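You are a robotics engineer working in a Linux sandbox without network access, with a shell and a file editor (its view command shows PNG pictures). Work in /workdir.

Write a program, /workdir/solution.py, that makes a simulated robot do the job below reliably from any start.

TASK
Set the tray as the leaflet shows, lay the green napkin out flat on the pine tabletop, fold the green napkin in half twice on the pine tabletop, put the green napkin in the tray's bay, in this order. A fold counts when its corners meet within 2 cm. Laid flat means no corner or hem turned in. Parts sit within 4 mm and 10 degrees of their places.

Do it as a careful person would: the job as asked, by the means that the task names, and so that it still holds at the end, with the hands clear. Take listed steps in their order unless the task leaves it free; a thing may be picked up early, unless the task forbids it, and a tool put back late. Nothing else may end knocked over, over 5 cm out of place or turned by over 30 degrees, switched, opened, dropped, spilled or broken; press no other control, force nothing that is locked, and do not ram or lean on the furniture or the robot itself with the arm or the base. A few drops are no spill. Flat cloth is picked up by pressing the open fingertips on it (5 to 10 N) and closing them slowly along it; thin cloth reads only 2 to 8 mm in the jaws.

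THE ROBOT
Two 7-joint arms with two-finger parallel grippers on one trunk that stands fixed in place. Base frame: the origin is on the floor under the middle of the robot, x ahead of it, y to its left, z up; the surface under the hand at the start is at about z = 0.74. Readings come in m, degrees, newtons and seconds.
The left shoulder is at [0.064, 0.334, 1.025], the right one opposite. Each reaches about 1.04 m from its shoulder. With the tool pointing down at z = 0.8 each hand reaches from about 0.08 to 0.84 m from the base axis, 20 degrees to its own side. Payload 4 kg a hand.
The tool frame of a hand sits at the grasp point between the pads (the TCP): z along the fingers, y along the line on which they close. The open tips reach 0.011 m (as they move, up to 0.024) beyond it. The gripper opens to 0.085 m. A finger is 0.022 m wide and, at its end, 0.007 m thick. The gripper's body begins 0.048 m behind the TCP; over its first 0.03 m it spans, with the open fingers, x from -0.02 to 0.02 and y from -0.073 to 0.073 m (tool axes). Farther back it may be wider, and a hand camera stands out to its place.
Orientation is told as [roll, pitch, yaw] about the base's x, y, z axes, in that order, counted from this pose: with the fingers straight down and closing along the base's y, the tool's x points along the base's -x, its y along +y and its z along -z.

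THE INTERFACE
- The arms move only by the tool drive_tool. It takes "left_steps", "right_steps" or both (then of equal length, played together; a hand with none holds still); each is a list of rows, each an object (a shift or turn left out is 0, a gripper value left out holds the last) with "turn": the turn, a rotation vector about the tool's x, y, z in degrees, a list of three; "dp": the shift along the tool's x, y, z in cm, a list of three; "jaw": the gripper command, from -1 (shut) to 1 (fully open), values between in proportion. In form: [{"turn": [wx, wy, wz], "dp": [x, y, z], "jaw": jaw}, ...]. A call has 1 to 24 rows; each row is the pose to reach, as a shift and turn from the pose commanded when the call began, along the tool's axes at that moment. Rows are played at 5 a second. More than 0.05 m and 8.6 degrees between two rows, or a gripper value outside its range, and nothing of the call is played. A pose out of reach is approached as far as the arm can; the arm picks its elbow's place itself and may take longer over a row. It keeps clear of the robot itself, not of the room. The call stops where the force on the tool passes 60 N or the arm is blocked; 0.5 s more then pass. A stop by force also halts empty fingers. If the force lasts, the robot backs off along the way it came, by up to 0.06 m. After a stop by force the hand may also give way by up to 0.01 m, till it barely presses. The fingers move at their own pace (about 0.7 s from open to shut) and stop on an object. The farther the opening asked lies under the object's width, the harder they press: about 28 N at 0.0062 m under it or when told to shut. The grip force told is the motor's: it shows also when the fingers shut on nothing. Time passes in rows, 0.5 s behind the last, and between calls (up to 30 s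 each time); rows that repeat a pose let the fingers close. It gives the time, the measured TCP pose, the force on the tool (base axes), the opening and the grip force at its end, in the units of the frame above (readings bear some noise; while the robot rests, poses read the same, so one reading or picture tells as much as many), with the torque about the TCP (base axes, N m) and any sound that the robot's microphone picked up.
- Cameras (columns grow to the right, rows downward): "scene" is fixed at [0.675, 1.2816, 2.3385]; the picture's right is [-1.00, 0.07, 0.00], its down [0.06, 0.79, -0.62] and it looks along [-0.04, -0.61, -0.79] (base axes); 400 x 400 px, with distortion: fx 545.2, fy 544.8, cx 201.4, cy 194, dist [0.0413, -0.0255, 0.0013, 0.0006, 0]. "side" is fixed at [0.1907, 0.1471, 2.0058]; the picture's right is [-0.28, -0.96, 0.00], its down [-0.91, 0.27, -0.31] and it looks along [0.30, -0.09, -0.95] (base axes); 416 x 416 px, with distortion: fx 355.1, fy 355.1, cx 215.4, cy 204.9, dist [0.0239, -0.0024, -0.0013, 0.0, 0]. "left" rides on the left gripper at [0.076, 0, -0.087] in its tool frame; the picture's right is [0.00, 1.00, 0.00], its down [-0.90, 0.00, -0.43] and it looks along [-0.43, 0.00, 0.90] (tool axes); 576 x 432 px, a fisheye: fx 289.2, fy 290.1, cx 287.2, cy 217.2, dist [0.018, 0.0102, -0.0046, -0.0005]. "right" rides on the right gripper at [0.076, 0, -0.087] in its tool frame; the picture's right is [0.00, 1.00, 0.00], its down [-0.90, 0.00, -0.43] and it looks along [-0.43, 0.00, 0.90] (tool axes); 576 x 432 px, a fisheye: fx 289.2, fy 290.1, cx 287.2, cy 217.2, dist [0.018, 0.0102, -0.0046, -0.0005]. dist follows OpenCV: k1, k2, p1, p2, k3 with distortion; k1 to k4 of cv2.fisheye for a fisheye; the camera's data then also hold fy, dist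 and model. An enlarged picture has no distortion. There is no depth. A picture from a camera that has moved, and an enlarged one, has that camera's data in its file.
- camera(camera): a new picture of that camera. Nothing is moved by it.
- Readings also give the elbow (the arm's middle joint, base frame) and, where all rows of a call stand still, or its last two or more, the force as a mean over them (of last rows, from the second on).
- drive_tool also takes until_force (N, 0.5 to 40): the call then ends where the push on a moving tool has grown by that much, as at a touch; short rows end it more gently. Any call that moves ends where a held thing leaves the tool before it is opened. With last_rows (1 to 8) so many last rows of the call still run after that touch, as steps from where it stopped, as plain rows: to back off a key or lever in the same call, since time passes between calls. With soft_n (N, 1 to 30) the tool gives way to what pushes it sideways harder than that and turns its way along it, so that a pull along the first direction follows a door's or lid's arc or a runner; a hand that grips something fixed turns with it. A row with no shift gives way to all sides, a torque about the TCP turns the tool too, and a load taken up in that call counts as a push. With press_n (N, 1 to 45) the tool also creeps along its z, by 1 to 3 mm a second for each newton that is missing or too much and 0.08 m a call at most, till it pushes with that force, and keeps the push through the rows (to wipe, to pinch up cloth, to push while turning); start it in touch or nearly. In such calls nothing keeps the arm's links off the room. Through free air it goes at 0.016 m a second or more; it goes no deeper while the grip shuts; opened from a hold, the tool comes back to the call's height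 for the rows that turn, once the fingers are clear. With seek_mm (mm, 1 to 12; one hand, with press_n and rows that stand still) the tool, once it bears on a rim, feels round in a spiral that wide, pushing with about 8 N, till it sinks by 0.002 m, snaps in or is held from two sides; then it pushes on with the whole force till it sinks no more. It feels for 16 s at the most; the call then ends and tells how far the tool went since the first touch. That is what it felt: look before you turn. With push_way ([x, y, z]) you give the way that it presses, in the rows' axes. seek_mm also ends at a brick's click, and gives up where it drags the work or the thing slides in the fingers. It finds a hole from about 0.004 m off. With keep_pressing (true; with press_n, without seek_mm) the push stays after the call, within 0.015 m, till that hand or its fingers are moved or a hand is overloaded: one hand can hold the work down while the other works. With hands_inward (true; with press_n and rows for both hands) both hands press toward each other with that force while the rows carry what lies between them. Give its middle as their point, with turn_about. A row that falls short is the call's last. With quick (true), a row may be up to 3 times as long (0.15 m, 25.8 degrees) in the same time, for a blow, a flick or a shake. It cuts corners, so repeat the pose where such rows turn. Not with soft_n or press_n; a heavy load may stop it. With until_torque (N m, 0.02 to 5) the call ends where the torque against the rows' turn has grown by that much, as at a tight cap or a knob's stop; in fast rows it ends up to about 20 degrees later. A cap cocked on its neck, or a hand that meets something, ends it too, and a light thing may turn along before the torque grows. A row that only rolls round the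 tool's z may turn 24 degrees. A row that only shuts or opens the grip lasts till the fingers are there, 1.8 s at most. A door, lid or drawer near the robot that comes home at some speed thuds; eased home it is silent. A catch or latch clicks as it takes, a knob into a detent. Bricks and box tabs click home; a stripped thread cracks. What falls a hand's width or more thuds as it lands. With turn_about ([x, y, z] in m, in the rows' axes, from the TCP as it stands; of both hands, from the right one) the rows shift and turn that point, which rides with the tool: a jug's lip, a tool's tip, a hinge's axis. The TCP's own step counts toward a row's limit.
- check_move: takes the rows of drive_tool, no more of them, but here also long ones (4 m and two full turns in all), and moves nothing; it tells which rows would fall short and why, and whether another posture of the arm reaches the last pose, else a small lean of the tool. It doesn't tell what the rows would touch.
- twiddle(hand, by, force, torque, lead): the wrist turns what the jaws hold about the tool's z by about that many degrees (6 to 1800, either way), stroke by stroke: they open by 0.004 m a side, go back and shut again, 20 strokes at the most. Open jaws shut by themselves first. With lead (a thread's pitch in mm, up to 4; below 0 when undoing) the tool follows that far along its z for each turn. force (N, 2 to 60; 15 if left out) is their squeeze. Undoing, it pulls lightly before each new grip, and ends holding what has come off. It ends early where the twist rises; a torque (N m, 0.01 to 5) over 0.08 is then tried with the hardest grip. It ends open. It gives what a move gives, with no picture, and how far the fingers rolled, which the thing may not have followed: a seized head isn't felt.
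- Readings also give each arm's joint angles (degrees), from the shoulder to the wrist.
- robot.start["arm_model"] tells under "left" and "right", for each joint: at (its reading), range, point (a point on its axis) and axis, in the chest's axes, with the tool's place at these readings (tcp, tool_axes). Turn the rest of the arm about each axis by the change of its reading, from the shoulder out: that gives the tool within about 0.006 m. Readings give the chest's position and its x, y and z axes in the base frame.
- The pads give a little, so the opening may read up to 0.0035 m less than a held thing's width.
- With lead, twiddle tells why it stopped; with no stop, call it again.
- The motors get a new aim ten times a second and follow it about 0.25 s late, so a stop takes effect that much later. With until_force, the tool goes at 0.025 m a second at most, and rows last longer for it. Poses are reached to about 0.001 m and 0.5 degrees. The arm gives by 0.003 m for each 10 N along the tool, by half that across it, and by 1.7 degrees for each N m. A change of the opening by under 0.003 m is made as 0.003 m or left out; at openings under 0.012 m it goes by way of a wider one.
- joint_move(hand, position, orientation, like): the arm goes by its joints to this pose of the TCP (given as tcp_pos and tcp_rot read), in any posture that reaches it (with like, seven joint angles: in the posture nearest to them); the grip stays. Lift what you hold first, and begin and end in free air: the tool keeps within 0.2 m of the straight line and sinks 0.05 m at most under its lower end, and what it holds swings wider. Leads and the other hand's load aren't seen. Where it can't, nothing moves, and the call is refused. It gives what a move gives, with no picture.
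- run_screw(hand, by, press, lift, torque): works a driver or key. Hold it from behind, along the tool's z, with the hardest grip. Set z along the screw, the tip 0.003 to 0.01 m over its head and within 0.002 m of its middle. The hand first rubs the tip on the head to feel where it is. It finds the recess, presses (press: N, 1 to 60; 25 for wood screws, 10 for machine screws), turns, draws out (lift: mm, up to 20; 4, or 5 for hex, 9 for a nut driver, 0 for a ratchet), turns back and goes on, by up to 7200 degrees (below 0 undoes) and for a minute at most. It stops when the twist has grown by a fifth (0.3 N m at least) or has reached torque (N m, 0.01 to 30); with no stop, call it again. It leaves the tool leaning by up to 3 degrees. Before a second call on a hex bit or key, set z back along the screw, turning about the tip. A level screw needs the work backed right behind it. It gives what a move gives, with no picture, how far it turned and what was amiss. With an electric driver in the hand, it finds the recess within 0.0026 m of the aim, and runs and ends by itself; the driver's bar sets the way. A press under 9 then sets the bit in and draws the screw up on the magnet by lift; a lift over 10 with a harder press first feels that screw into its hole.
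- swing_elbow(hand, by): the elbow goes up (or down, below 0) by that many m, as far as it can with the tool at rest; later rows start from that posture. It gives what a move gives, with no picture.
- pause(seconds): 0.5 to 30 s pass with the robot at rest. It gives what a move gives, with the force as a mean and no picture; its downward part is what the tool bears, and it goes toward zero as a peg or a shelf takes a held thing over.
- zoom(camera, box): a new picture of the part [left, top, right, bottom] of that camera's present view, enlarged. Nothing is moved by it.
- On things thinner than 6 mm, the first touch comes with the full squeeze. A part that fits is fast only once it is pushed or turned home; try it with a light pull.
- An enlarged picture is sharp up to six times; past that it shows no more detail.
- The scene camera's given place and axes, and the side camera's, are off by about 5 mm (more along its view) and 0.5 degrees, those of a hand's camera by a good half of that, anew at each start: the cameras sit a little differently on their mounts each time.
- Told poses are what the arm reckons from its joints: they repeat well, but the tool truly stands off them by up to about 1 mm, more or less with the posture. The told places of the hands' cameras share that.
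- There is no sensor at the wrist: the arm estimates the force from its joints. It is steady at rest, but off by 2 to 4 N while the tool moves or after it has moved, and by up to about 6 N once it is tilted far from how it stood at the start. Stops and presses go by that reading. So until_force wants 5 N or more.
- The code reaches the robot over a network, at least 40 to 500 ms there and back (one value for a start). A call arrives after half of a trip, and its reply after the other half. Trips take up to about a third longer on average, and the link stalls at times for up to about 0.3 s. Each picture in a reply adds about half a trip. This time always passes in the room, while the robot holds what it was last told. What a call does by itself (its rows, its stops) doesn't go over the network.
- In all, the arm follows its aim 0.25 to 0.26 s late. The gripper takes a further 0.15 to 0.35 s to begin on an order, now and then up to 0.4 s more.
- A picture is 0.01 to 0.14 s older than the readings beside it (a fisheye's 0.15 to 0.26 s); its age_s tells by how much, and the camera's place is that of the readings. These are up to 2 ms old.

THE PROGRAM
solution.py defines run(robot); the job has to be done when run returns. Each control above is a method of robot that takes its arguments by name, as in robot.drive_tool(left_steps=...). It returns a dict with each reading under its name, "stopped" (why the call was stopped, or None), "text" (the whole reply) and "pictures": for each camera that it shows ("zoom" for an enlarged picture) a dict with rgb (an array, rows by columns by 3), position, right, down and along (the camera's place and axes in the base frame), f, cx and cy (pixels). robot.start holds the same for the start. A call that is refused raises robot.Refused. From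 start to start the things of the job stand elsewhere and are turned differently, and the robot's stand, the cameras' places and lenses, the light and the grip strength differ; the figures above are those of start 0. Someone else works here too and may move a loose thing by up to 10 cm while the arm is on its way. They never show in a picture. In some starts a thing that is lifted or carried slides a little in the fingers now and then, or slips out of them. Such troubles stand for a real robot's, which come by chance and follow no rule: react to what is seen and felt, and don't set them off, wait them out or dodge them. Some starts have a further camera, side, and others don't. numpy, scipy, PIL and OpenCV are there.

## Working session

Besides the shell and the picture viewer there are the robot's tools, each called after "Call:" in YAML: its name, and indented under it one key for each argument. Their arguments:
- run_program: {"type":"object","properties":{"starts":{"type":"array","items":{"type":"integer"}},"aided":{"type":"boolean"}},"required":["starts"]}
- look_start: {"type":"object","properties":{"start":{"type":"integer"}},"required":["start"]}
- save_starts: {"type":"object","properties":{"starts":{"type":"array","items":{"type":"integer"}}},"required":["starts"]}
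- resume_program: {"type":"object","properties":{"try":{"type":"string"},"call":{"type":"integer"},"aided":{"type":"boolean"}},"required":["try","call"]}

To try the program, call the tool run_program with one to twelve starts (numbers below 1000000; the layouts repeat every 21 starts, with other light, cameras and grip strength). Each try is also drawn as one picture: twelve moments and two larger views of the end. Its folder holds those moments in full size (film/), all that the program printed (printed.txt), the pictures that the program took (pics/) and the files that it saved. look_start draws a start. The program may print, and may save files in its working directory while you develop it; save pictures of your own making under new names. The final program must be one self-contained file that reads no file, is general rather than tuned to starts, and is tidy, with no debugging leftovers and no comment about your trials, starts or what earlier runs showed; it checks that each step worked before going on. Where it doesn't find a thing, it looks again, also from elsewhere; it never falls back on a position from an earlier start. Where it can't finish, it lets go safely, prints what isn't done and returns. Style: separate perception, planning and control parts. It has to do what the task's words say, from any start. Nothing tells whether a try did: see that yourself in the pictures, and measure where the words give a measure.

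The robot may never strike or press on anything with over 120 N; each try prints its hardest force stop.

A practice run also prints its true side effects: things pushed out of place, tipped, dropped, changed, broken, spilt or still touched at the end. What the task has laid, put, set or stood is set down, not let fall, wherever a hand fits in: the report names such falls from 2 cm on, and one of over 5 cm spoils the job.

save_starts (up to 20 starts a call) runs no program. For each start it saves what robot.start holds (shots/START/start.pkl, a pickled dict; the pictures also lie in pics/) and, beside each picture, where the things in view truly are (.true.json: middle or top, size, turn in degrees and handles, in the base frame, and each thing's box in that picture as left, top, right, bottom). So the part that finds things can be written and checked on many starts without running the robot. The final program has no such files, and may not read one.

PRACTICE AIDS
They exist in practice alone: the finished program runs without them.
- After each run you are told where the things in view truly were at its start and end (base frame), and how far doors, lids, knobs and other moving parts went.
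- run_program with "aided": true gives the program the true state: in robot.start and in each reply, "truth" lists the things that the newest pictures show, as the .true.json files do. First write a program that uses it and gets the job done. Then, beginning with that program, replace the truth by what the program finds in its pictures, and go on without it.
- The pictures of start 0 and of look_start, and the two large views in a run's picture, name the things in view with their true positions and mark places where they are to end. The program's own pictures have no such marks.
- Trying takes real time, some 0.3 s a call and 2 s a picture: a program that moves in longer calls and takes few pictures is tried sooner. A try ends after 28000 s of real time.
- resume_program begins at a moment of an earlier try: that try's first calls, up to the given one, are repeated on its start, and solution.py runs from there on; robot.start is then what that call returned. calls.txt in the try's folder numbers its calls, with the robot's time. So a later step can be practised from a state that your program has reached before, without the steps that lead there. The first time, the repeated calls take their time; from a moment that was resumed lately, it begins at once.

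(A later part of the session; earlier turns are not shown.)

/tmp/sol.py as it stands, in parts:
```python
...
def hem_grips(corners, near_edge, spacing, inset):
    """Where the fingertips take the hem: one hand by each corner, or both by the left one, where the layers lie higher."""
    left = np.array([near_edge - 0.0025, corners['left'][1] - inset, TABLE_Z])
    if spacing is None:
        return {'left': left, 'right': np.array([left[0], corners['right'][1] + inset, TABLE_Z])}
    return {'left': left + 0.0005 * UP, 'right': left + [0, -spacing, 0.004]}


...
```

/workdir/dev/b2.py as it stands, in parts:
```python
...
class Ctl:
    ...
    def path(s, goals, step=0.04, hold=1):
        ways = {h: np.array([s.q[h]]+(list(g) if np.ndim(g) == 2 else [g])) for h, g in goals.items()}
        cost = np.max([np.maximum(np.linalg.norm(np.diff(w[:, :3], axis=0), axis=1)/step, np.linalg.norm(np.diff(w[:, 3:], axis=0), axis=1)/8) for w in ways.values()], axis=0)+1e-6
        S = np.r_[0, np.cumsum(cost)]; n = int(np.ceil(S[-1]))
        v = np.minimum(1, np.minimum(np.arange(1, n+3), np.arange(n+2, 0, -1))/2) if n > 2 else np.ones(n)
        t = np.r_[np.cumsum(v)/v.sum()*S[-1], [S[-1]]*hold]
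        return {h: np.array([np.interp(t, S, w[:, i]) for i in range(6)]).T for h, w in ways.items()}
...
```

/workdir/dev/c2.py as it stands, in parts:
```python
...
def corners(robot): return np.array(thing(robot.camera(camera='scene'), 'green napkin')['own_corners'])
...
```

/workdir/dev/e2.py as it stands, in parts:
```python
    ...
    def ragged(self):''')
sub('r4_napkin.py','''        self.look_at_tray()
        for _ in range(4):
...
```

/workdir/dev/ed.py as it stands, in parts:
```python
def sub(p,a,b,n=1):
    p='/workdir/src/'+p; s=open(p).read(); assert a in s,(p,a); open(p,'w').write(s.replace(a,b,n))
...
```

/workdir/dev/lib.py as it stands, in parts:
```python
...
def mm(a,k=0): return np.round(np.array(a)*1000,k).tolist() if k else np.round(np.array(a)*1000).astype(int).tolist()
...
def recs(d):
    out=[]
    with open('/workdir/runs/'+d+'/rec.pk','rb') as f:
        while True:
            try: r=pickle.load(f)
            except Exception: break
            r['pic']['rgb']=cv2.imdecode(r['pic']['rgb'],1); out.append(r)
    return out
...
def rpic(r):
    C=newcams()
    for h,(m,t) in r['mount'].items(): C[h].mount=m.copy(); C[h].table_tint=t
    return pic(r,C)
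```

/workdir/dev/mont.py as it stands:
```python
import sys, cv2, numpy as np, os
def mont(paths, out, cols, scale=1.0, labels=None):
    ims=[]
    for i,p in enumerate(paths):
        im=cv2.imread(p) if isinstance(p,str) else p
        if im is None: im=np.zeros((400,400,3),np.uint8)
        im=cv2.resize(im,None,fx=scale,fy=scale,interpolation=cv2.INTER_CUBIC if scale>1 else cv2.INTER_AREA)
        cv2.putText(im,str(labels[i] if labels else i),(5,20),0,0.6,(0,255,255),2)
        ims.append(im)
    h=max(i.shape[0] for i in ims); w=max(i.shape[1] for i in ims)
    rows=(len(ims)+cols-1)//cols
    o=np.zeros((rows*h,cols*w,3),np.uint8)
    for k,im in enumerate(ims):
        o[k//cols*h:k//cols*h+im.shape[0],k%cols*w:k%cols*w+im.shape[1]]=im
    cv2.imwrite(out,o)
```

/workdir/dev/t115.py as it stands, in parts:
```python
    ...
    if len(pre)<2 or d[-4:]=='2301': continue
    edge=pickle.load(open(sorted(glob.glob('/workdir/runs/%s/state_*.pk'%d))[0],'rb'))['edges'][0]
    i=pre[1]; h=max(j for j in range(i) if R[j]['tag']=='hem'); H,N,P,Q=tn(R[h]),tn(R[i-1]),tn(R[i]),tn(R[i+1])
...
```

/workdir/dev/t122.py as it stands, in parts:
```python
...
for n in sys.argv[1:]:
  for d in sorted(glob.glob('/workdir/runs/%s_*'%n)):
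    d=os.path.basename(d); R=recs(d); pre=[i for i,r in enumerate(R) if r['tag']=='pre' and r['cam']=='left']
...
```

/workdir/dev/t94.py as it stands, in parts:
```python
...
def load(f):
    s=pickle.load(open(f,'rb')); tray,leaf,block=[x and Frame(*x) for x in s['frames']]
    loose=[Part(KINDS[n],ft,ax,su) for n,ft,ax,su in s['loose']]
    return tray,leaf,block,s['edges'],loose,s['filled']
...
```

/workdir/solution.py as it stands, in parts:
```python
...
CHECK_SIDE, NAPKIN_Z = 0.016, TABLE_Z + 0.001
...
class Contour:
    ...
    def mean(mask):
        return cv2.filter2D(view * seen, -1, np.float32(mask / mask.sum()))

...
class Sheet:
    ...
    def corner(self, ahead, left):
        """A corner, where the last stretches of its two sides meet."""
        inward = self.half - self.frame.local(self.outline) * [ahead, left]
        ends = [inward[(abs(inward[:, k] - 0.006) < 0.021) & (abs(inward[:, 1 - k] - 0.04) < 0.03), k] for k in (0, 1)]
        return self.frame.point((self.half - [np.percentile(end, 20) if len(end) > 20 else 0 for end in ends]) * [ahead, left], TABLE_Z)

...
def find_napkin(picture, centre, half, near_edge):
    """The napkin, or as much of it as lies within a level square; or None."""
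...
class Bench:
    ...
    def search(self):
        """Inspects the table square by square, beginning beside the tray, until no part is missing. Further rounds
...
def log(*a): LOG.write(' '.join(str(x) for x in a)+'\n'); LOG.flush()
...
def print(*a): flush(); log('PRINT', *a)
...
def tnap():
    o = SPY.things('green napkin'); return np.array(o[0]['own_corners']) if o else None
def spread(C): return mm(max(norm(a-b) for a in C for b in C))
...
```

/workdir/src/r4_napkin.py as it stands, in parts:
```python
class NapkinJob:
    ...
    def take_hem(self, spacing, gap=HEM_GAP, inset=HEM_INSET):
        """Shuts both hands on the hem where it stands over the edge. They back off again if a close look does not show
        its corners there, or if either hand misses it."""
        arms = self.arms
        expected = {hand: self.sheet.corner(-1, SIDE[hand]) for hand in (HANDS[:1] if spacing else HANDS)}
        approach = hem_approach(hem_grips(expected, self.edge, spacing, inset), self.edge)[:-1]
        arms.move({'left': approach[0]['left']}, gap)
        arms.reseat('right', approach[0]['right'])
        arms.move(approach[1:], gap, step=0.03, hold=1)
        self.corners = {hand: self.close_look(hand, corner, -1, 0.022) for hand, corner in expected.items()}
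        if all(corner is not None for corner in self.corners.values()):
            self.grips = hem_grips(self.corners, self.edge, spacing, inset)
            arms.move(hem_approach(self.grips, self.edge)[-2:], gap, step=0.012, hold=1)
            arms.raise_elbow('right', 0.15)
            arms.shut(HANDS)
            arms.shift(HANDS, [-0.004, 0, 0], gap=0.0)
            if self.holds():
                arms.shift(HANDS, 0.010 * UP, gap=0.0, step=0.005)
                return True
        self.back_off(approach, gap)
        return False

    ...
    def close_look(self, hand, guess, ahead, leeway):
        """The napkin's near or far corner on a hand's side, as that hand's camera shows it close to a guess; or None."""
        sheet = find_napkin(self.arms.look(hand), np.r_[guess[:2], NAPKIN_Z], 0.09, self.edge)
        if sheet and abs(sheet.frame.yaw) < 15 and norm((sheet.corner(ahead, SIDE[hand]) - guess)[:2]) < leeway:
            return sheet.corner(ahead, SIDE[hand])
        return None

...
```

```bash
cd /workdir/dev; grep -h "HEM_FALL\|def second_landing" -A0 ../runs/051_*/solution.py | sort | uniq -c | head; for n in 050 051 056 059 060; do f=$(ls -d ../runs/${n}_* | head -1); grep -A2 "^def second_landing" $f/solution.py | tail -1; grep -c way_off_hem $f/solution.py; done
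cat > t123.py <<'EOF'
from lib import *
import re
def tn(r):
    o=[o for o in r['truth'] if o['name']=='green napkin']; return np.array(o[0]['own_corners']) if o else None
f=lambda a: str(mm(a)).replace(' ','')
rows=[]
CMD={'050':(-19,3.5),'051':(-19,3.5),'056':(-16,6),'059':(-18.5,5.5),'060':(-18,6)}
for n in CMD:
  for d in sorted(glob.glob('/workdir/runs/%s_*'%n)):
    cmd=np.array(CMD[n])/1000
    d=os.path.basename(d); R=recs(d); pre=[i for i,r in enumerate(R) if r['tag']=='pre' and r['cam']=='left']
    if len(pre)<2 or d[-4:]=='2301': continue
    edge=pickle.load(open(sorted(glob.glob('/workdir/runs/%s/state_*.pk'%d))[0],'rb'))['edges'][0]
    i=pre[1]; h=max(j for j in range(i) if R[j]['tag']=='hem'); H,N,P,Q=tn(R[h]),tn(R[i-1]),tn(R[i]),tn(R[i+1])
    if any(x is None for x in (H,N,P,Q)): continue
    S=find_napkin(rpic(R[h-1]),np.r_[H[:,0].mean(),H[:,1].mean()-.085,NAPKIN_Z],.3,edge); sv=S.corner(-1,1)[:2]
    c=find_napkin(rpic(R[h]),np.r_[sv,NAPKIN_Z],.09,edge).corner(-1,1)[:2]
    fc=find_napkin(rpic(R[i-1]),np.r_[edge+.245,c[1],NAPKIN_Z],.09,edge).corner(1,1)[:2]
    Y=((Q[0]+Q[3]-Q[1]-Q[2])/2)[:2]-cmd
    rows.append([*Y,*(sv-c),fc[1]-c[1],fc[0]-edge,edge-c[0],*(2*S.half),S.corner(1,1)[1]-sv[1],S.corner(-1,-1)[0]-sv[0],edge/10,*((H[0]+H[3])[:2]/2-c),*((N[1]+N[2])[:2]/2-fc),int(n)/1000])
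np.save('t123.npy',np.array(rows)*1000)
EOF
python t123.py; cat > t124.py <<'EOF'
import numpy as np
np.set_printoptions(linewidth=200,suppress=True)
A=np.load('t123.npy'); nm='Yx Yy svcx svcy dy farx ov len wid sdy hemsk edge nex ney fex fey run'.split()
print(len(A)); print(dict(zip(nm,A.mean(0).round(1)))); print(dict(zip(nm,A.std(0).round(1))))
for r in np.unique(A[:,-1]): print(r,A[A[:,-1]==r,:2].mean(0).round(1),A[A[:,-1]==r,:2].std(0).round(1))
C=np.corrcoef(A.T)
for k in (0,1): print(nm[k],dict(zip(nm,C[k].round(2))))
for k,cols in ((0,[2]),(0,[2,5]),(0,[2,5,7]),(0,[12,14]),(1,[3]),(1,[3,4]),(1,[3,4,8]),(1,[13,15])):
    X=np.c_[A[:,cols]-A[:,cols].mean(0),np.ones(len(A))]; b=np.linalg.lstsq(X,A[:,k],rcond=None)[0]; print(nm[k],[nm[c] for c in cols],b.round(2),(A[:,k]-X@b).std().round(2))
EOF
python t124.py
```

```text
     11 --
     12 def second_landing(targets, _, spacing, near_edge):
    return hem_poses(np.r_[targets['left'][:2] + [-0.019, 0.0035 - spacing / 2], TABLE_Z + 0.017], spacing, near_edge)
2
    return hem_poses(np.r_[targets['left'][:2] + [-0.016, 0.0035 - spacing / 2], TABLE_Z + 0.017], spacing, near_edge)
2
    return hem_poses(np.r_[targets['left'][:2] + [-0.016, 0.006 - spacing / 2], TABLE_Z + 0.017], spacing, near_edge)
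2
    return hem_poses(np.r_[targets['left'][:2] + [-HEM_FALL, 0.0055 - spacing / 2], TABLE_Z + 0.017], spacing, near_edge)
2
    return hem_poses(np.r_[targets['left'][:2] + [-HEM_FALL, 0.006 - spacing / 2], TABLE_Z + 0.017], spacing, near_edge)
2
55
{'Yx': np.float64(18.5), 'Yy': np.float64(-3.1), 'svcx': np.float64(1.7), 'svcy': np.float64(4.4), 'dy': np.float64(-3.6), 'farx': np.float64(246.3), 'ov': np.float64(17.2), 'len': np.float64(352.1), 'wid': np.float64(175.2), 'sdy': np.float64(-6.5), 'hemsk': np.float64(-0.9), 'edge': np.float64(34.4), 'nex': np.float64(5.5), 'ney': np.float64(-0.8), 'fex': np.float64(-4.9), 'fey': np.float64(-1.3), 'run': np.float64(55.4)}
{'Yx': np.float64(3.8), 'Yy': np.float64(3.3), 'svcx': np.float64(2.1), 'svcy': np.float64(2.4), 'dy': np.float64(4.8), 'farx': np.float64(4.0), 'ov': np.float64(2.2), 'len': np.float64(1.9), 'wid': np.float64(1.3), 'sdy': np.float64(4.3), 'hemsk': np.float64(1.5), 'edge': np.float64(5.3), 'nex': np.float64(2.0), 'ney': np.float64(2.3), 'fex': np.float64(2.0), 'fey': np.float64(2.3), 'run': np.float64(4.0)}
50.0 [17.4 -1.5] [2.1 2. ]
51.0 [21.  -2.8] [2.9 4.1]
56.0 [18.8 -4.5] [3.2 2.7]
59.0 [17.  -4.9] [3.4 3.2]
60.0 [18.4 -1.4] [5.  2.2]
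Yx {'Yx': np.float64(1.0), 'Yy': np.float64(-0.27), 'svcx': np.float64(-0.4), 'svcy': np.float64(0.0), 'dy': np.float64(-0.33), 'farx': np.float64(0.2), 'ov': np.float64(-0.37), 'len': np.float64(-0.03), 'wid': np.float64(-0.08), 'sdy': np.float64(-0.13), 'hemsk': np.float64(-0.05), 'edge': np.float64(-0.08), 'nex': np.float64(-0.22), 'ney': np.float64(0.11), 'fex': np.float64(-0.31), 'fey': np.float64(0.17), 'run': np.float64(-0.16)}
Yy {'Yx': np.float64(-0.27), 'Yy': np.float64(1.0), 'svcx': np.float64(0.17), 'svcy': np.float64(0.24), 'dy': np.float64(0.36), 'farx': np.float64(-0.15), 'ov': np.float64(0.09), 'len': np.float64(-0.12), 'wid': np.float64(0.18), 'sdy': np.float64(0.32), 'hemsk': np.float64(-0.12), 'edge': np.float64(0.27), 'nex': np.float64(-0.06), 'ney': np.float64(0.46), 'fex': np.float64(0.14), 'fey': np.float64(-0.43), 'run': np.float64(-0.14)}
Yx ['svcx'] [-0.71 18.51] 3.45
Yx ['svcx', 'farx'] [-0.66  0.11 18.51] 3.42
Yx ['svcx', 'farx', 'len'] [-0.86  0.21 -0.64 18.51] 3.27
Yx ['nex', 'fex'] [-0.77 -0.9  18.51] 3.28
Yy ['svcy'] [ 0.33 -3.09] 3.2
Yy ['svcy', 'dy'] [ 0.32  0.24 -3.09] 2.98
Yy ['svcy', 'dy', 'wid'] [ 0.32  0.23  0.26 -3.09] 2.97
Yy ['ney', 'fey'] [ 0.9  -0.88 -3.09] 2.22
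```

```bash
cd /workdir/dev; for n in 050 051 056 059 060; do f=$(ls -d ../runs/${n}_* | head -1); grep -A6 "^def first_landing" $f/solution.py | tail -3|head -2;  grep -A6 "^def first_landing" $f/solution.py | tail -2|head -1; done
cat > t125.py <<'EOF'
from lib import *
import re
def tn(r):
    o=[o for o in r['truth'] if o['name']=='green napkin']; return np.array(o[0]['own_corners']) if o else None
rows=[]
for n in ('050','051','056','059','060'):
  for d in sorted(glob.glob('/workdir/runs/%s_*'%n)):
    t=open(d+'/log.txt').read(); m=re.search(r'FL dy (\S+) sk (\S+) cy (\S+) cs (\S+)',t)
    d=os.path.basename(d); R=recs(d); pre=[i for i,r in enumerate(R) if r['tag']=='pre' and r['cam']=='left']
    if len(pre)<2 or d[-4:]=='2301' or not m: continue
    edge=pickle.load(open(sorted(glob.glob('/workdir/runs/%s/state_*.pk'%d))[0],'rb'))['edges'][0]
    i=pre[0]; h=max(j for j in range(i) if R[j]['tag']=='hem'); H,Q=tn(R[h]),tn(R[i+1])
    if any(x is None for x in (H,Q)) or R[h-2]['tag']!='survey' or R[i-3]['tag']!='hem': continue
    S=find_napkin(rpic(R[h-2]),np.r_[H[:,0].mean(),H[:,1].mean(),NAPKIN_Z],.35,edge)
    row=[*(Q[0]-Q[3])[:2],*(Q[1]-Q[2])[:2]]
    cs=[];fs=[]
    for k,side in ((0,1),(1,-1)):
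        sv=S.corner(-1,side)[:2]; c=find_napkin(rpic(R[h-1+k]),np.r_[sv,NAPKIN_Z],.09,edge).corner(-1,side)[:2]
        fc=find_napkin(rpic(R[i-2+k]),np.r_[edge+.245,c[1],NAPKIN_Z],.09,edge).corner(1,side)[:2]
        N=tn(R[i-1])
        row+=[*(sv-c),*(c-H[k,:2]),*(fc-N[3-k,:2]),edge-c[0]]
    row+=[float(x)/1000 for x in m.groups()]+[edge/10,int(n)/1000]
    rows.append(row)
np.save('t125.npy',np.array(rows)*1000)
EOF
python t125.py; cat > t126.py <<'EOF'
import numpy as np
np.set_printoptions(linewidth=200,suppress=True)
A=np.load('t125.npy'); nm='Lx Ly Rx Ry LsvX LsvY LcX LcY LfX LfY Lov RsvX RsvY RcX RcY RfX RfY Rov dy sk cy cs edge run'.split()
P=lambda v: print(' '.join('%s=%.2g'%(a,b) for a,b in zip(nm,v)))
print(len(A)); P(A.mean(0)); P(A.std(0))
B=A.copy()
for r in np.unique(A[:,-1]):
    s=A[:,-1]==r; print(r,s.sum(),A[s,:4].mean(0).round(1),A[s,:4].std(0).round(1)); B[s,:4]-=A[s,:4].mean(0)
C=np.corrcoef(B.T)
for k in range(4): print(nm[k],' '.join('%s=%.2f'%(a,b) for a,b in zip(nm,C[k]) if abs(b)>.25))
for k,cols in ((0,[4]),(2,[11]),(1,[5]),(3,[12]),(0,[6,8]),(2,[13,15]),(1,[7,9]),(3,[14,16])):
    X=np.c_[B[:,cols]-B[:,cols].mean(0),np.ones(len(A))]; b=np.linalg.lstsq(X,B[:,k],rcond=None)[0]; print(nm[k],[nm[c] for c in cols],b.round(2),B[:,k].std().round(2),(B[:,k]-X@b).std().round(2))
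EOF
python t126.py
```

```text
    y = (SPY.arms.pose('left')[1]+SPY.arms.pose('right')[1])/2; q = _fl(targets, spacing, near_edge)
    note('FL dy', mm((targets['left'][1]+targets['right'][1])/2-y, 1), 'sk', mm((targets['left']-targets['right'])[0]/2, 1), 'cy', mm((q['left'][1]+q['right'][1])/2-y, 1), 'cs', mm((q['left']-q['right'])[0]/2, 1)); return q
    note('FL dy', mm((targets['left'][1]+targets['right'][1])/2-y, 1), 'sk', mm((targets['left']-targets['right'])[0]/2, 1), 'cy', mm((q['left'][1]+q['right'][1])/2-y, 1), 'cs', mm((q['left']-q['right'])[0]/2, 1)); return q
    y = (SPY.arms.pose('left')[1]+SPY.arms.pose('right')[1])/2; q = _fl(targets, y0, spacing, near_edge)
    note('FL dy', mm((targets['left'][1]+targets['right'][1])/2-y, 1), 'sk', mm((targets['left']-targets['right'])[0]/2, 1), 'cy', mm((q['left'][1]+q['right'][1])/2-y, 1), 'cs', mm((q['left']-q['right'])[0]/2, 1)); return q
    note('FL dy', mm((targets['left'][1]+targets['right'][1])/2-y, 1), 'sk', mm((targets['left']-targets['right'])[0]/2, 1), 'cy', mm((q['left'][1]+q['right'][1])/2-y, 1), 'cs', mm((q['left']-q['right'])[0]/2, 1)); return q
    y = (SPY.arms.pose('left')[1]+SPY.arms.pose('right')[1])/2; q = _fl(targets, y0, spacing, near_edge)
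    note('FL dy', mm((targets['left'][1]+targets['right'][1])/2-y, 1), 'sk', mm((targets['left']-targets['right'])[0]/2, 1), 'cy', mm((q['left'][1]+q['right'][1])/2-y, 1), 'cs', mm((q['left']-q['right'])[0]/2, 1)); return q
    note('FL dy', mm((targets['left'][1]+targets['right'][1])/2-y, 1), 'sk', mm((targets['left']-targets['right'])[0]/2, 1), 'cy', mm((q['left'][1]+q['right'][1])/2-y, 1), 'cs', mm((q['left']-q['right'])[0]/2, 1)); return q
    note('FL dy', mm((targets['left'][1]+targets['right'][1])/2-y, 1), 'sk', mm((targets['left']-targets['right'])[0]/2, 1), 'cy', mm((q['left'][1]+q['right'][1])/2-y, 1), 'cs', mm((q['left']-q['right'])[0]/2, 1)); return q
hook(NapkinJob, 'release', None, lambda s, *g: peek(s, 'pre') is None)
hook(NapkinJob, 'release', None, lambda s, *g: peek(s, 'pre') is None)
    y = (SPY.arms.pose('left')[1]+SPY.arms.pose('right')[1])/2; q = _fl(targets, y0, spacing, near_edge)
    note('FL dy', mm((targets['left'][1]+targets['right'][1])/2-y, 1), 'sk', mm((targets['left']-targets['right'])[0]/2, 1), 'cy', mm((q['left'][1]+q['right'][1])/2-y, 1), 'cs', mm((q['left']-q['right'])[0]/2, 1)); return q
    note('FL dy', mm((targets['left'][1]+targets['right'][1])/2-y, 1), 'sk', mm((targets['left']-targets['right'])[0]/2, 1), 'cy', mm((q['left'][1]+q['right'][1])/2-y, 1), 'cs', mm((q['left']-q['right'])[0]/2, 1)); return q
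55
Lx=1.6 Ly=-0.2 Rx=-5.1 Ry=6.8 LsvX=-0.6 LsvY=-1.3 LcX=0.7 LcY=2.4 LfX=-0.096 LfY=-0.95 Lov=11 RsvX=-2.4 RsvY=-0.54 RcX=-1.9 RcY=1.7 RfX=4.1 RfY=0.53 Rov=9.8 dy=-6.5 sk=-5.7 cy=-1.4 cs=-1.4 edge=34 run=55
Lx=3.7 Ly=3.7 Rx=4.4 Ry=4 LsvX=2.1 LsvY=2.3 LcX=1.4 LcY=1.4 LfX=1.2 LfY=1.7 Lov=2.5 RsvX=1.6 RsvY=1.5 RcX=1.5 RcY=1.6 RfX=0.91 RfY=1.3 Rov=2.3 dy=4.1 sk=2.9 cy=3.6 cs=3 edge=5.3 run=4
50.0 10 [ 1.7  0.9 -5.   8.8] [3.6 3.3 4.6 4.8]
51.0 11 [ 0.5 -2.9 -9.2  3.5] [4.  2.8 4.5 1.8]
56.0 11 [ 4.5 -0.6 -3.4  7.2] [2.3 4.1 2.8 2.9]
59.0 12 [-0.7  1.1 -3.2  8. ] [3.4 3.5 3.2 4.6]
60.0 11 [ 2.4  0.5 -5.1  6.8] [2.4 2.7 3.4 3. ]
Lx Lx=1.00 Ly=-0.33 Rx=-0.46 Ry=-0.46 LsvX=-0.28 LcY=-0.33 LfX=0.38 LfY=-0.32 Lov=-0.44 RfX=-0.28 dy=-0.38 cy=-0.38
Ly Lx=-0.33 Ly=1.00 Rx=0.27 Ry=0.63 LsvX=-0.38 Lov=-0.33 RsvX=-0.28 sk=-0.28
Rx Lx=-0.46 Ly=0.27 Rx=1.00 Ry=0.43 Lov=0.28 edge=-0.38
Ry Lx=-0.46 Ly=0.63 Rx=0.43 Ry=1.00
Lx ['LsvX'] [-0.43  0.  ] 3.21 3.08
Rx ['RsvX'] [0.43 0.  ] 3.78 3.72
Ly ['LsvY'] [0.02 0.  ] 3.34 3.34
Ry ['RsvY'] [0.19 0.  ] 3.58 3.57
Lx ['LcX', 'LfX'] [-0.15  1.03  0.  ] 3.21 2.96
Rx ['RcX', 'RfX'] [0.38 0.06 0.  ] 3.78 3.74
Ly ['LcY', 'LfY'] [-0.36  0.09  0.  ] 3.34 3.3
Ry ['RcY', 'RfY'] [0.04 0.4  0.  ] 3.58 3.54
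```

```bash
cd /workdir/dev; cat > e80.py <<'EOF'
from ed import *
sub('r4_napkin.py','''        self.corners = {hand: self.close_look(hand, corner, -1, 0.022) for hand, corner in expected.items()}
        if all(corner is not None for corner in self.corners.values()):
            self.grips = hem_grips(self.corners, self.edge, spacing, inset)
''','''        seen = {hand: self.close_look(hand, corner, -1, 0.022) for hand, corner in expected.items()}
        if all(corner is not None for corner in seen.values()):
            self.corners = {hand: corner + np.clip((expected[hand] - corner) / 2, -0.004, 0.004) for hand, corner in seen.items()}
            self.grips = hem_grips(seen, self.edge, spacing, inset)
''')
EOF
python e80.py; cd ..; cat src/p3_parts.py
```

```text
def shape_of(kind):
    if kind is CARD:
        return box((0.0013, CARD.radius + 0.0007), [0, CARD.height + 0.0007])
    return np.vstack([ring(radius, z) for radius, z in kind.profile])


def part_contours(picture, part, hidden):
    """The edges of a part's tint, leaving out what lies under a height over its foot."""
    image = np.clip(picture.tinged(part.kind.tint), -0.7, 1.3)
    if part.kind in (CUP, SALT, PEPPER):
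        image += (1.3 - image) * picture.glare
    outline = silhouette(picture, image, part.points(shape_of(part.kind)), 0.0012)
    shown = (outline.points - part.foot) @ part.axes[:, 2] > hidden - 0.0005
    return [replace(outline, points=outline.points[shown], across=outline.across[shown])]


def fit_part(picture, part, freedom, reach, hidden=0.0):
    """A part's place near a guess; freedom is as for fit_body."""
    origin, axes, support = fit_body(
        lambda *place: part_contours(picture, Part(part.kind, *place), hidden), part.foot, part.axes, np.array(freedom),
        np.r_[np.geomspace(reach, 0.002, 4), 0.0015], tolerance=0.0012)
    return Part(part.kind, origin, axes, support)


def fit_standing(picture, part, reach):
    """The same for a part on the table, where a candle's side takes the table's tint and the card's foot is in its block."""
    hidden = {CANDLE: 0.045, CARD: 0.010}.get(part.kind, 0.0)
    return fit_part(picture, part, [0.02, 0.02, 0, 0, 0, 15 * (part.kind is CARD)], reach, hidden)


def pumpkin_turn(picture, part, expected=None):
    """The yaw at which a pumpkin's grooves best match the notches in its outline and the creases on its top."""
    bearings = np.arange(360.0)

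    def round_about(image, radii, heights):
        return picture.sample(image, part.foot + np.array([unit(bearings) * r + z * UP for r, z in zip(radii, heights)])).mean(0)

    def ripple(wave):
        return direction(wave - ndimage.gaussian_filter1d(wave, 10, mode='wrap') + 1e-9)

    lit = np.clip((picture.shade - np.median(picture.sample(picture.shade, part.foot + ring(0.012, 0.032))) + 0.9) / 0.5, 0, 1)
    body = ripple(round_about(np.float32(np.clip(picture.tinged(part.kind.tint), 0, 1) * lit), np.linspace(0.016, 0.021, 11), [0.018] * 11))
    if part.kind is WHITE_PUMPKIN:
        body = (body + ripple(round_about(picture.shade, np.linspace(0.011, 0.0155, 10), np.linspace(0.0333, 0.0303, 10)))) / 2
    grooves = ripple(np.exp(-(wrap(bearings[:, None] - part.kind.grooves) / 5) ** 2).sum(1))
    match = np.array([-body @ np.roll(grooves, turn) for turn in range(360)])
    return wrap(np.argmax(match if expected is None else match + 0.06 * (abs(wrap(bearings - expected)) < 12)))


def shaker_brightness(picture, part):
    """How much brighter a shaker's filling is than the table round it."""
    around = unit(np.r_[0:360:6])
    shown = around[around @ direction(picture.position - part.foot) > -0.05]
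    filling = part.foot + np.array([shown * 0.0152 + z * UP for z in (0.040, 0.042, 0.044)])
    return np.median(picture.sample(picture.shade, filling)) - np.median(picture.sample(picture.shade, part.foot + around * 0.04))


def facing(picture, point):
    """Axes whose z points from a point to the camera."""
    return Rot.align_vectors([picture.position - point], [UP])[0].as_matrix()


def pumpkin_lie(picture, kind, middle):
    """The pumpkin with that middle as it stands or lies: its grooves run along the meridians of its axis."""
    cell, radius = 0.0004, 0.018
    flat = grid((-0.016, 0.016), (-0.016, 0.016), cell)
    view = facing(picture, middle)
    normals = np.dstack([flat / radius, np.sqrt(np.clip(1 - (norm(flat) / radius) ** 2, 0, 1))]) @ view.T
    shade, inside = picture.sample(picture.shade, middle + radius * normals), norm(flat) < 0.0145
    slopes = np.dstack(np.gradient(ndimage.gaussian_laplace(shade, 1.5)))[inside] @ view.T[:2]
    across = direction(np.cross(normals[inside], np.cross(slopes, normals[inside])) + 1e-12)
    choices = [yaw_axes(yaw, tilt) for tilt in np.r_[0:91:5] for yaw in np.r_[0:360:8]]
    poles = np.array(choices)[:, :, 2].T
    askew = (across @ poles) ** 2 / (1.001 - (normals[inside] @ poles) ** 2)
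    axes = choices[np.argmin(np.minimum(norm(slopes), np.percentile(norm(slopes), 80)) @ np.minimum(askew, 0.5))]
    return Part(kind, middle - axes[:, 2] * kind.height / 2, axes)


def top_signs(picture, part):
    """Over 1 where a part's top shows as supposed: a cup's deep red mouth, a shaker's cap, a wick or a stem."""
    kind = part.kind
    aside = direction(np.cross(part.axes[:, 2], part.middle - picture.position))

    def round_top(image, radius):
        return np.median(picture.sample(image, part.points(ring(radius, kind.height - 0.001))))

    def across_top(image, low, high, half):
        axis = part.points(np.linspace(kind.height + low, kind.height + high, 12)[:, None] * UP)
        return picture.sample(image, axis[:, None] + np.linspace(-half, half, 41)[:, None] * aside).mean(0)

    if kind is CUP:
        return (round_top(picture.tint[..., 0], 0.012) - round_top(picture.tint[..., 0], 0.021)) / 0.25
    if kind in (SALT, PEPPER):
        return across_top(picture.likeness(kind.tint), -0.010, -0.002, 0.013).mean() / 0.25
    if kind is CANDLE:
        colours = across_top(np.dstack([picture.tint, picture.shade]), 0.002, 0.006, 0.005)
        return np.sqrt(max(0, np.sum((colours[5:-5] - colours[10:]) * (colours[5:-5] - colours[:-10]), axis=1).max())) / 0.045
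    patch = part.points(kind.height * UP) + grid((-0.004, 0.0041), (-0.004, 0.0041), 0.0005) @ facing(picture, part.middle).T[:2]
    paler, least = (picture.shade, 0.6) if kind is WHITE_PUMPKIN else (picture.tint[..., 0], 0.18)
    return (round_top(paler, 0.011) - ndimage.gaussian_filter(picture.sample(paler, patch), 2).min()) / least


def stands(picture, part):
    """Whether what has the outline of an upright part is one. A pumpkin looks round however it lies, and an empty
    well can look like a shaker's cap."""
    if part.kind.grooves and pumpkin_lie(picture, part.kind, part.middle).toppled:
        return False
    return part.kind in (CUP, CANDLE, CARD) or top_signs(picture, part) > 1


def laid(part, yaw, tilt):
    """A part about the same middle, with its top toward a bearing."""
    axes = yaw_axes(yaw, tilt)
    return replace(part, foot=part.middle - axes[:, 2] * part.kind.height / 2, axes=axes)


def ways_to_lie(part):
    """How a toppled part may lie, the likeliest first. From above, a cup's ends and sides look much alike, and so do
    a pumpkin's ends."""
    turns = (180, 90, -90) if part.kind is CUP else (180,) if part.kind.grooves else ()
    return [part] + [laid(part, part.yaw + turn, max(part.tilt, 180 - part.tilt)) for turn in turns]


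def matches(picture, tint, centre, half, turns, template):
    """The points and turns at which a template fits patches of a tint within a level square, with their scores.
    The template scores by means over masks, which it makes from the offsets along and across its turn."""
    cell, reach = 0.002, 0.048
    cells = Frame(*centre[:2], 0).point(grid((-half - reach, half + reach), (-half - reach, half + reach), cell), centre[2])
    view, seen = picture.sample(picture.likeness(tint), cells), picture.sees(cells)
    offsets = grid((-reach, reach + cell / 2), (-reach, reach + cell / 2), cell)

    def mean(mask):
        return cv2.filter2D(view * seen, -1, np.float32(mask / mask.sum()))

    scores = [template(mean, *np.moveaxis(Frame(0, 0, turn).local(offsets), -1, 0)) for turn in turns]
    score, best = np.max(scores, axis=0) * seen * (abs(cells - centre)[..., :2].max(-1) < half), np.argmax(scores, axis=0)
    peaks = zip(*np.nonzero((score == ndimage.maximum_filter(score, 15)) & (score > 0.25)))
    return [(cells[peak], turns[best[peak]], score[peak]) for peak in peaks]


def edge_on_template(mean, x, y):
    line, short = abs(x) < 0.0016, abs(y) < 0.027
    flanks = [mean(short & (abs(x - side) < 0.0016)) for side in (-0.006, 0.006)]
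    return mean(line & short) - mean(line & (abs(y) > 0.033) & (abs(y) < 0.043)) - np.minimum(*flanks)


def disc_template(radius):
    return lambda mean, x, y: mean(np.hypot(x, y) < radius) - mean(abs(np.hypot(x, y) - radius - 0.006) < 0.004)


def oblong_template(half_length, half_width):
    def template(mean, x, y):
        outside = np.maximum(abs(x) - half_length, abs(y) - half_width)
        return mean(outside < 0) - mean(abs(outside - 0.004) < 0.003)
    return template


def spot_parts(picture, kind, centre, half):
    """Parts of a kind that a picture shows standing within a level square, the surest first."""
    if kind is CARD:
        top, turns, template = CARD.height, np.r_[-90:90:6], edge_on_template
    else:
        top, turns, template = max(kind.profile)[1], [0], disc_template(max(kind.profile)[0])
    found = []
    for point, turn, _ in matches(picture, kind.tint, centre + top * UP, half, turns, template):
        part = fit_standing(picture, Part(kind, point - top * UP, yaw_axes(turn)), 0.008)
        in_view = picture.sees(part.points(shape_of(kind))).mean()
        if kind is CANDLE and top_signs(picture, replace(part, kind=WHITE_PUMPKIN, foot=part.foot + 0.03 * UP)) > 1:
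            continue
        if part.support * in_view > (0.8 if kind is CARD else 0.63) and stands(picture, part):
            found.append(replace(part, support=part.support * in_view))
    return sorted(found, key=lambda part: -part.support)


def spot_toppled(picture, kind, centre, half, tray):
    """Parts of a kind that lie on their side on the table or in the tray, the surest first."""
    length, tint, slews = (JAR_HEIGHT, JAR_TINT, np.r_[-16:17:4]) if kind in (SALT, PEPPER) else (kind.height, kind.tint, [0])
    turns, template = ([0], disc_template(kind.radius)) if kind.grooves else (np.r_[0:180:6], oblong_template(length / 2, kind.radius))
    found = []
    for level in (TABLE_Z, BAY_Z, TRAY_TOP):
        for point, turn, score in matches(picture, tint, np.r_[centre[:2], level + kind.radius], half, turns, template):
            floor = floor_at(tray.local(point), kind)
            if score < 0.5 or level != (TRAY_TOP if floor == SEAT_Z else floor):
                continue
            if kind.grooves:
                lies = ways_to_lie(pumpkin_lie(picture, kind, point))
            else:
                lies = [Part(kind, point - unit(yaw) * length / 2, yaw_axes(yaw, 90)) for yaw in turn + np.r_[slews, np.add(slews, 180)]]
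            signs = [top_signs(picture, lie) for lie in lies]
            part = lies[int(signs[0] < 1) if lies[0].tilt < 72 else np.argmax(signs)]
            if part.toppled and (kind is CUP or kind.grooves or max(signs) > 0.8):
                found.append(replace(part, support=score))
    return sorted(found, key=lambda part: -part.support)


def spot_all(picture, centre, half):
    """All parts that stand within a square on the table. Kinds that others can be taken for come first."""
    found = []
    for kind in (CUP, ORANGE_PUMPKIN, SALT, CANDLE, WHITE_PUMPKIN, CARD):
        for part in spot_parts(picture, kind, np.r_[centre[:2], CARD_FOOT if kind is CARD else TABLE_Z], half):
            if apart(part, found):
                found.append(replace(part, kind=PEPPER) if kind is SALT and shaker_brightness(picture, part) < -0.35 else part)
    return found


def spot_in_tray(picture, kind, centre, half, tray):
    """Parts of a kind that stand on the tray, in its bay or in one of its seats."""
    found = []
    for level in (SEAT_Z,) if kind is CARD else (SEAT_Z, TRAY_TOP, BAY_Z):
        for part in spot_parts(picture, kind, np.r_[centre[:2], level], half):
            if floor_at(tray.local(part.foot), kind) == level and apart(part, found):
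                found.append(part)
    return found


def apart(part, others):
    return all(norm((part.middle - other.middle)[:2]) > 0.025 for other in others)


def floor_at(spot, kind):
    """The height of what a part of a kind stands on, at a spot given in the tray's axes."""
    if (abs(spot) > TRAY_HALF + 0.005).any():
        return TABLE_Z
    if (abs(spot - BAY_CENTRE) < BAY_HALF).all():
        return BAY_Z
    seats = [(*SLOT, CARD.radius + 0.002)] if kind is CARD else WELLS
    return SEAT_Z if any(norm(spot - (x, y)) < radius - kind.radius + 0.003 for x, y, radius in seats) else TRAY_TOP


def fit_held(picture, part):
    """A part's place in the fingers near a guess. Its height is kept unless its size shows that it has slid down."""
    turning = [0, 1.5, 4] if part.kind is CARD else [0, 0, 0]
    fits = [fit_part(picture, replace(part, foot=part.foot - slide * UP), [0.002, 0.002, 0.01, *turning], 0.004)
            for slide in (0, 0.007, 0.014, 0.021)]
    fitted = max(fits, key=lambda fit: fit.support + 3 * fit.foot[2])
    if fitted.foot[2] > part.foot[2] - 0.003:
        fitted = fit_part(picture, part, [0.002, 0.002, 0, *turning], 0.004)
    return replace(fitted, axes=yaw_axes(fitted.yaw))


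def fit_seated(picture, place, tray):
    """The part that shows in a seat, and whether it sits there as it should. The card has some play in its slot."""
    goal, fits = place.part(tray), []
    for lean in (0, -5, 5) if goal.kind is CARD else (0,):
        guess = replace(goal, axes=yaw_axes(goal.yaw, lean))
        part = fit_part(picture, guess, [0.005, 0.005, 0, 0, 0, 5 * (goal.kind is CARD)], 0.004, place.rim - place.floor)
        if part.kind.grooves:
            part = replace(part, axes=yaw_axes(pumpkin_turn(picture, part, goal.yaw)))
        part = replace(part, support=part.support * stands(picture, part))
        shows = part.support > (0.75 if goal.kind in (CARD, CUP) else 0.5)
        fits.append((part, shows and norm(part.foot - goal.foot) < 0.0035 and abs(wrap(part.yaw - goal.yaw)) < 7))
    return max(fits, key=lambda fit: (fit[1], fit[0].support))
```

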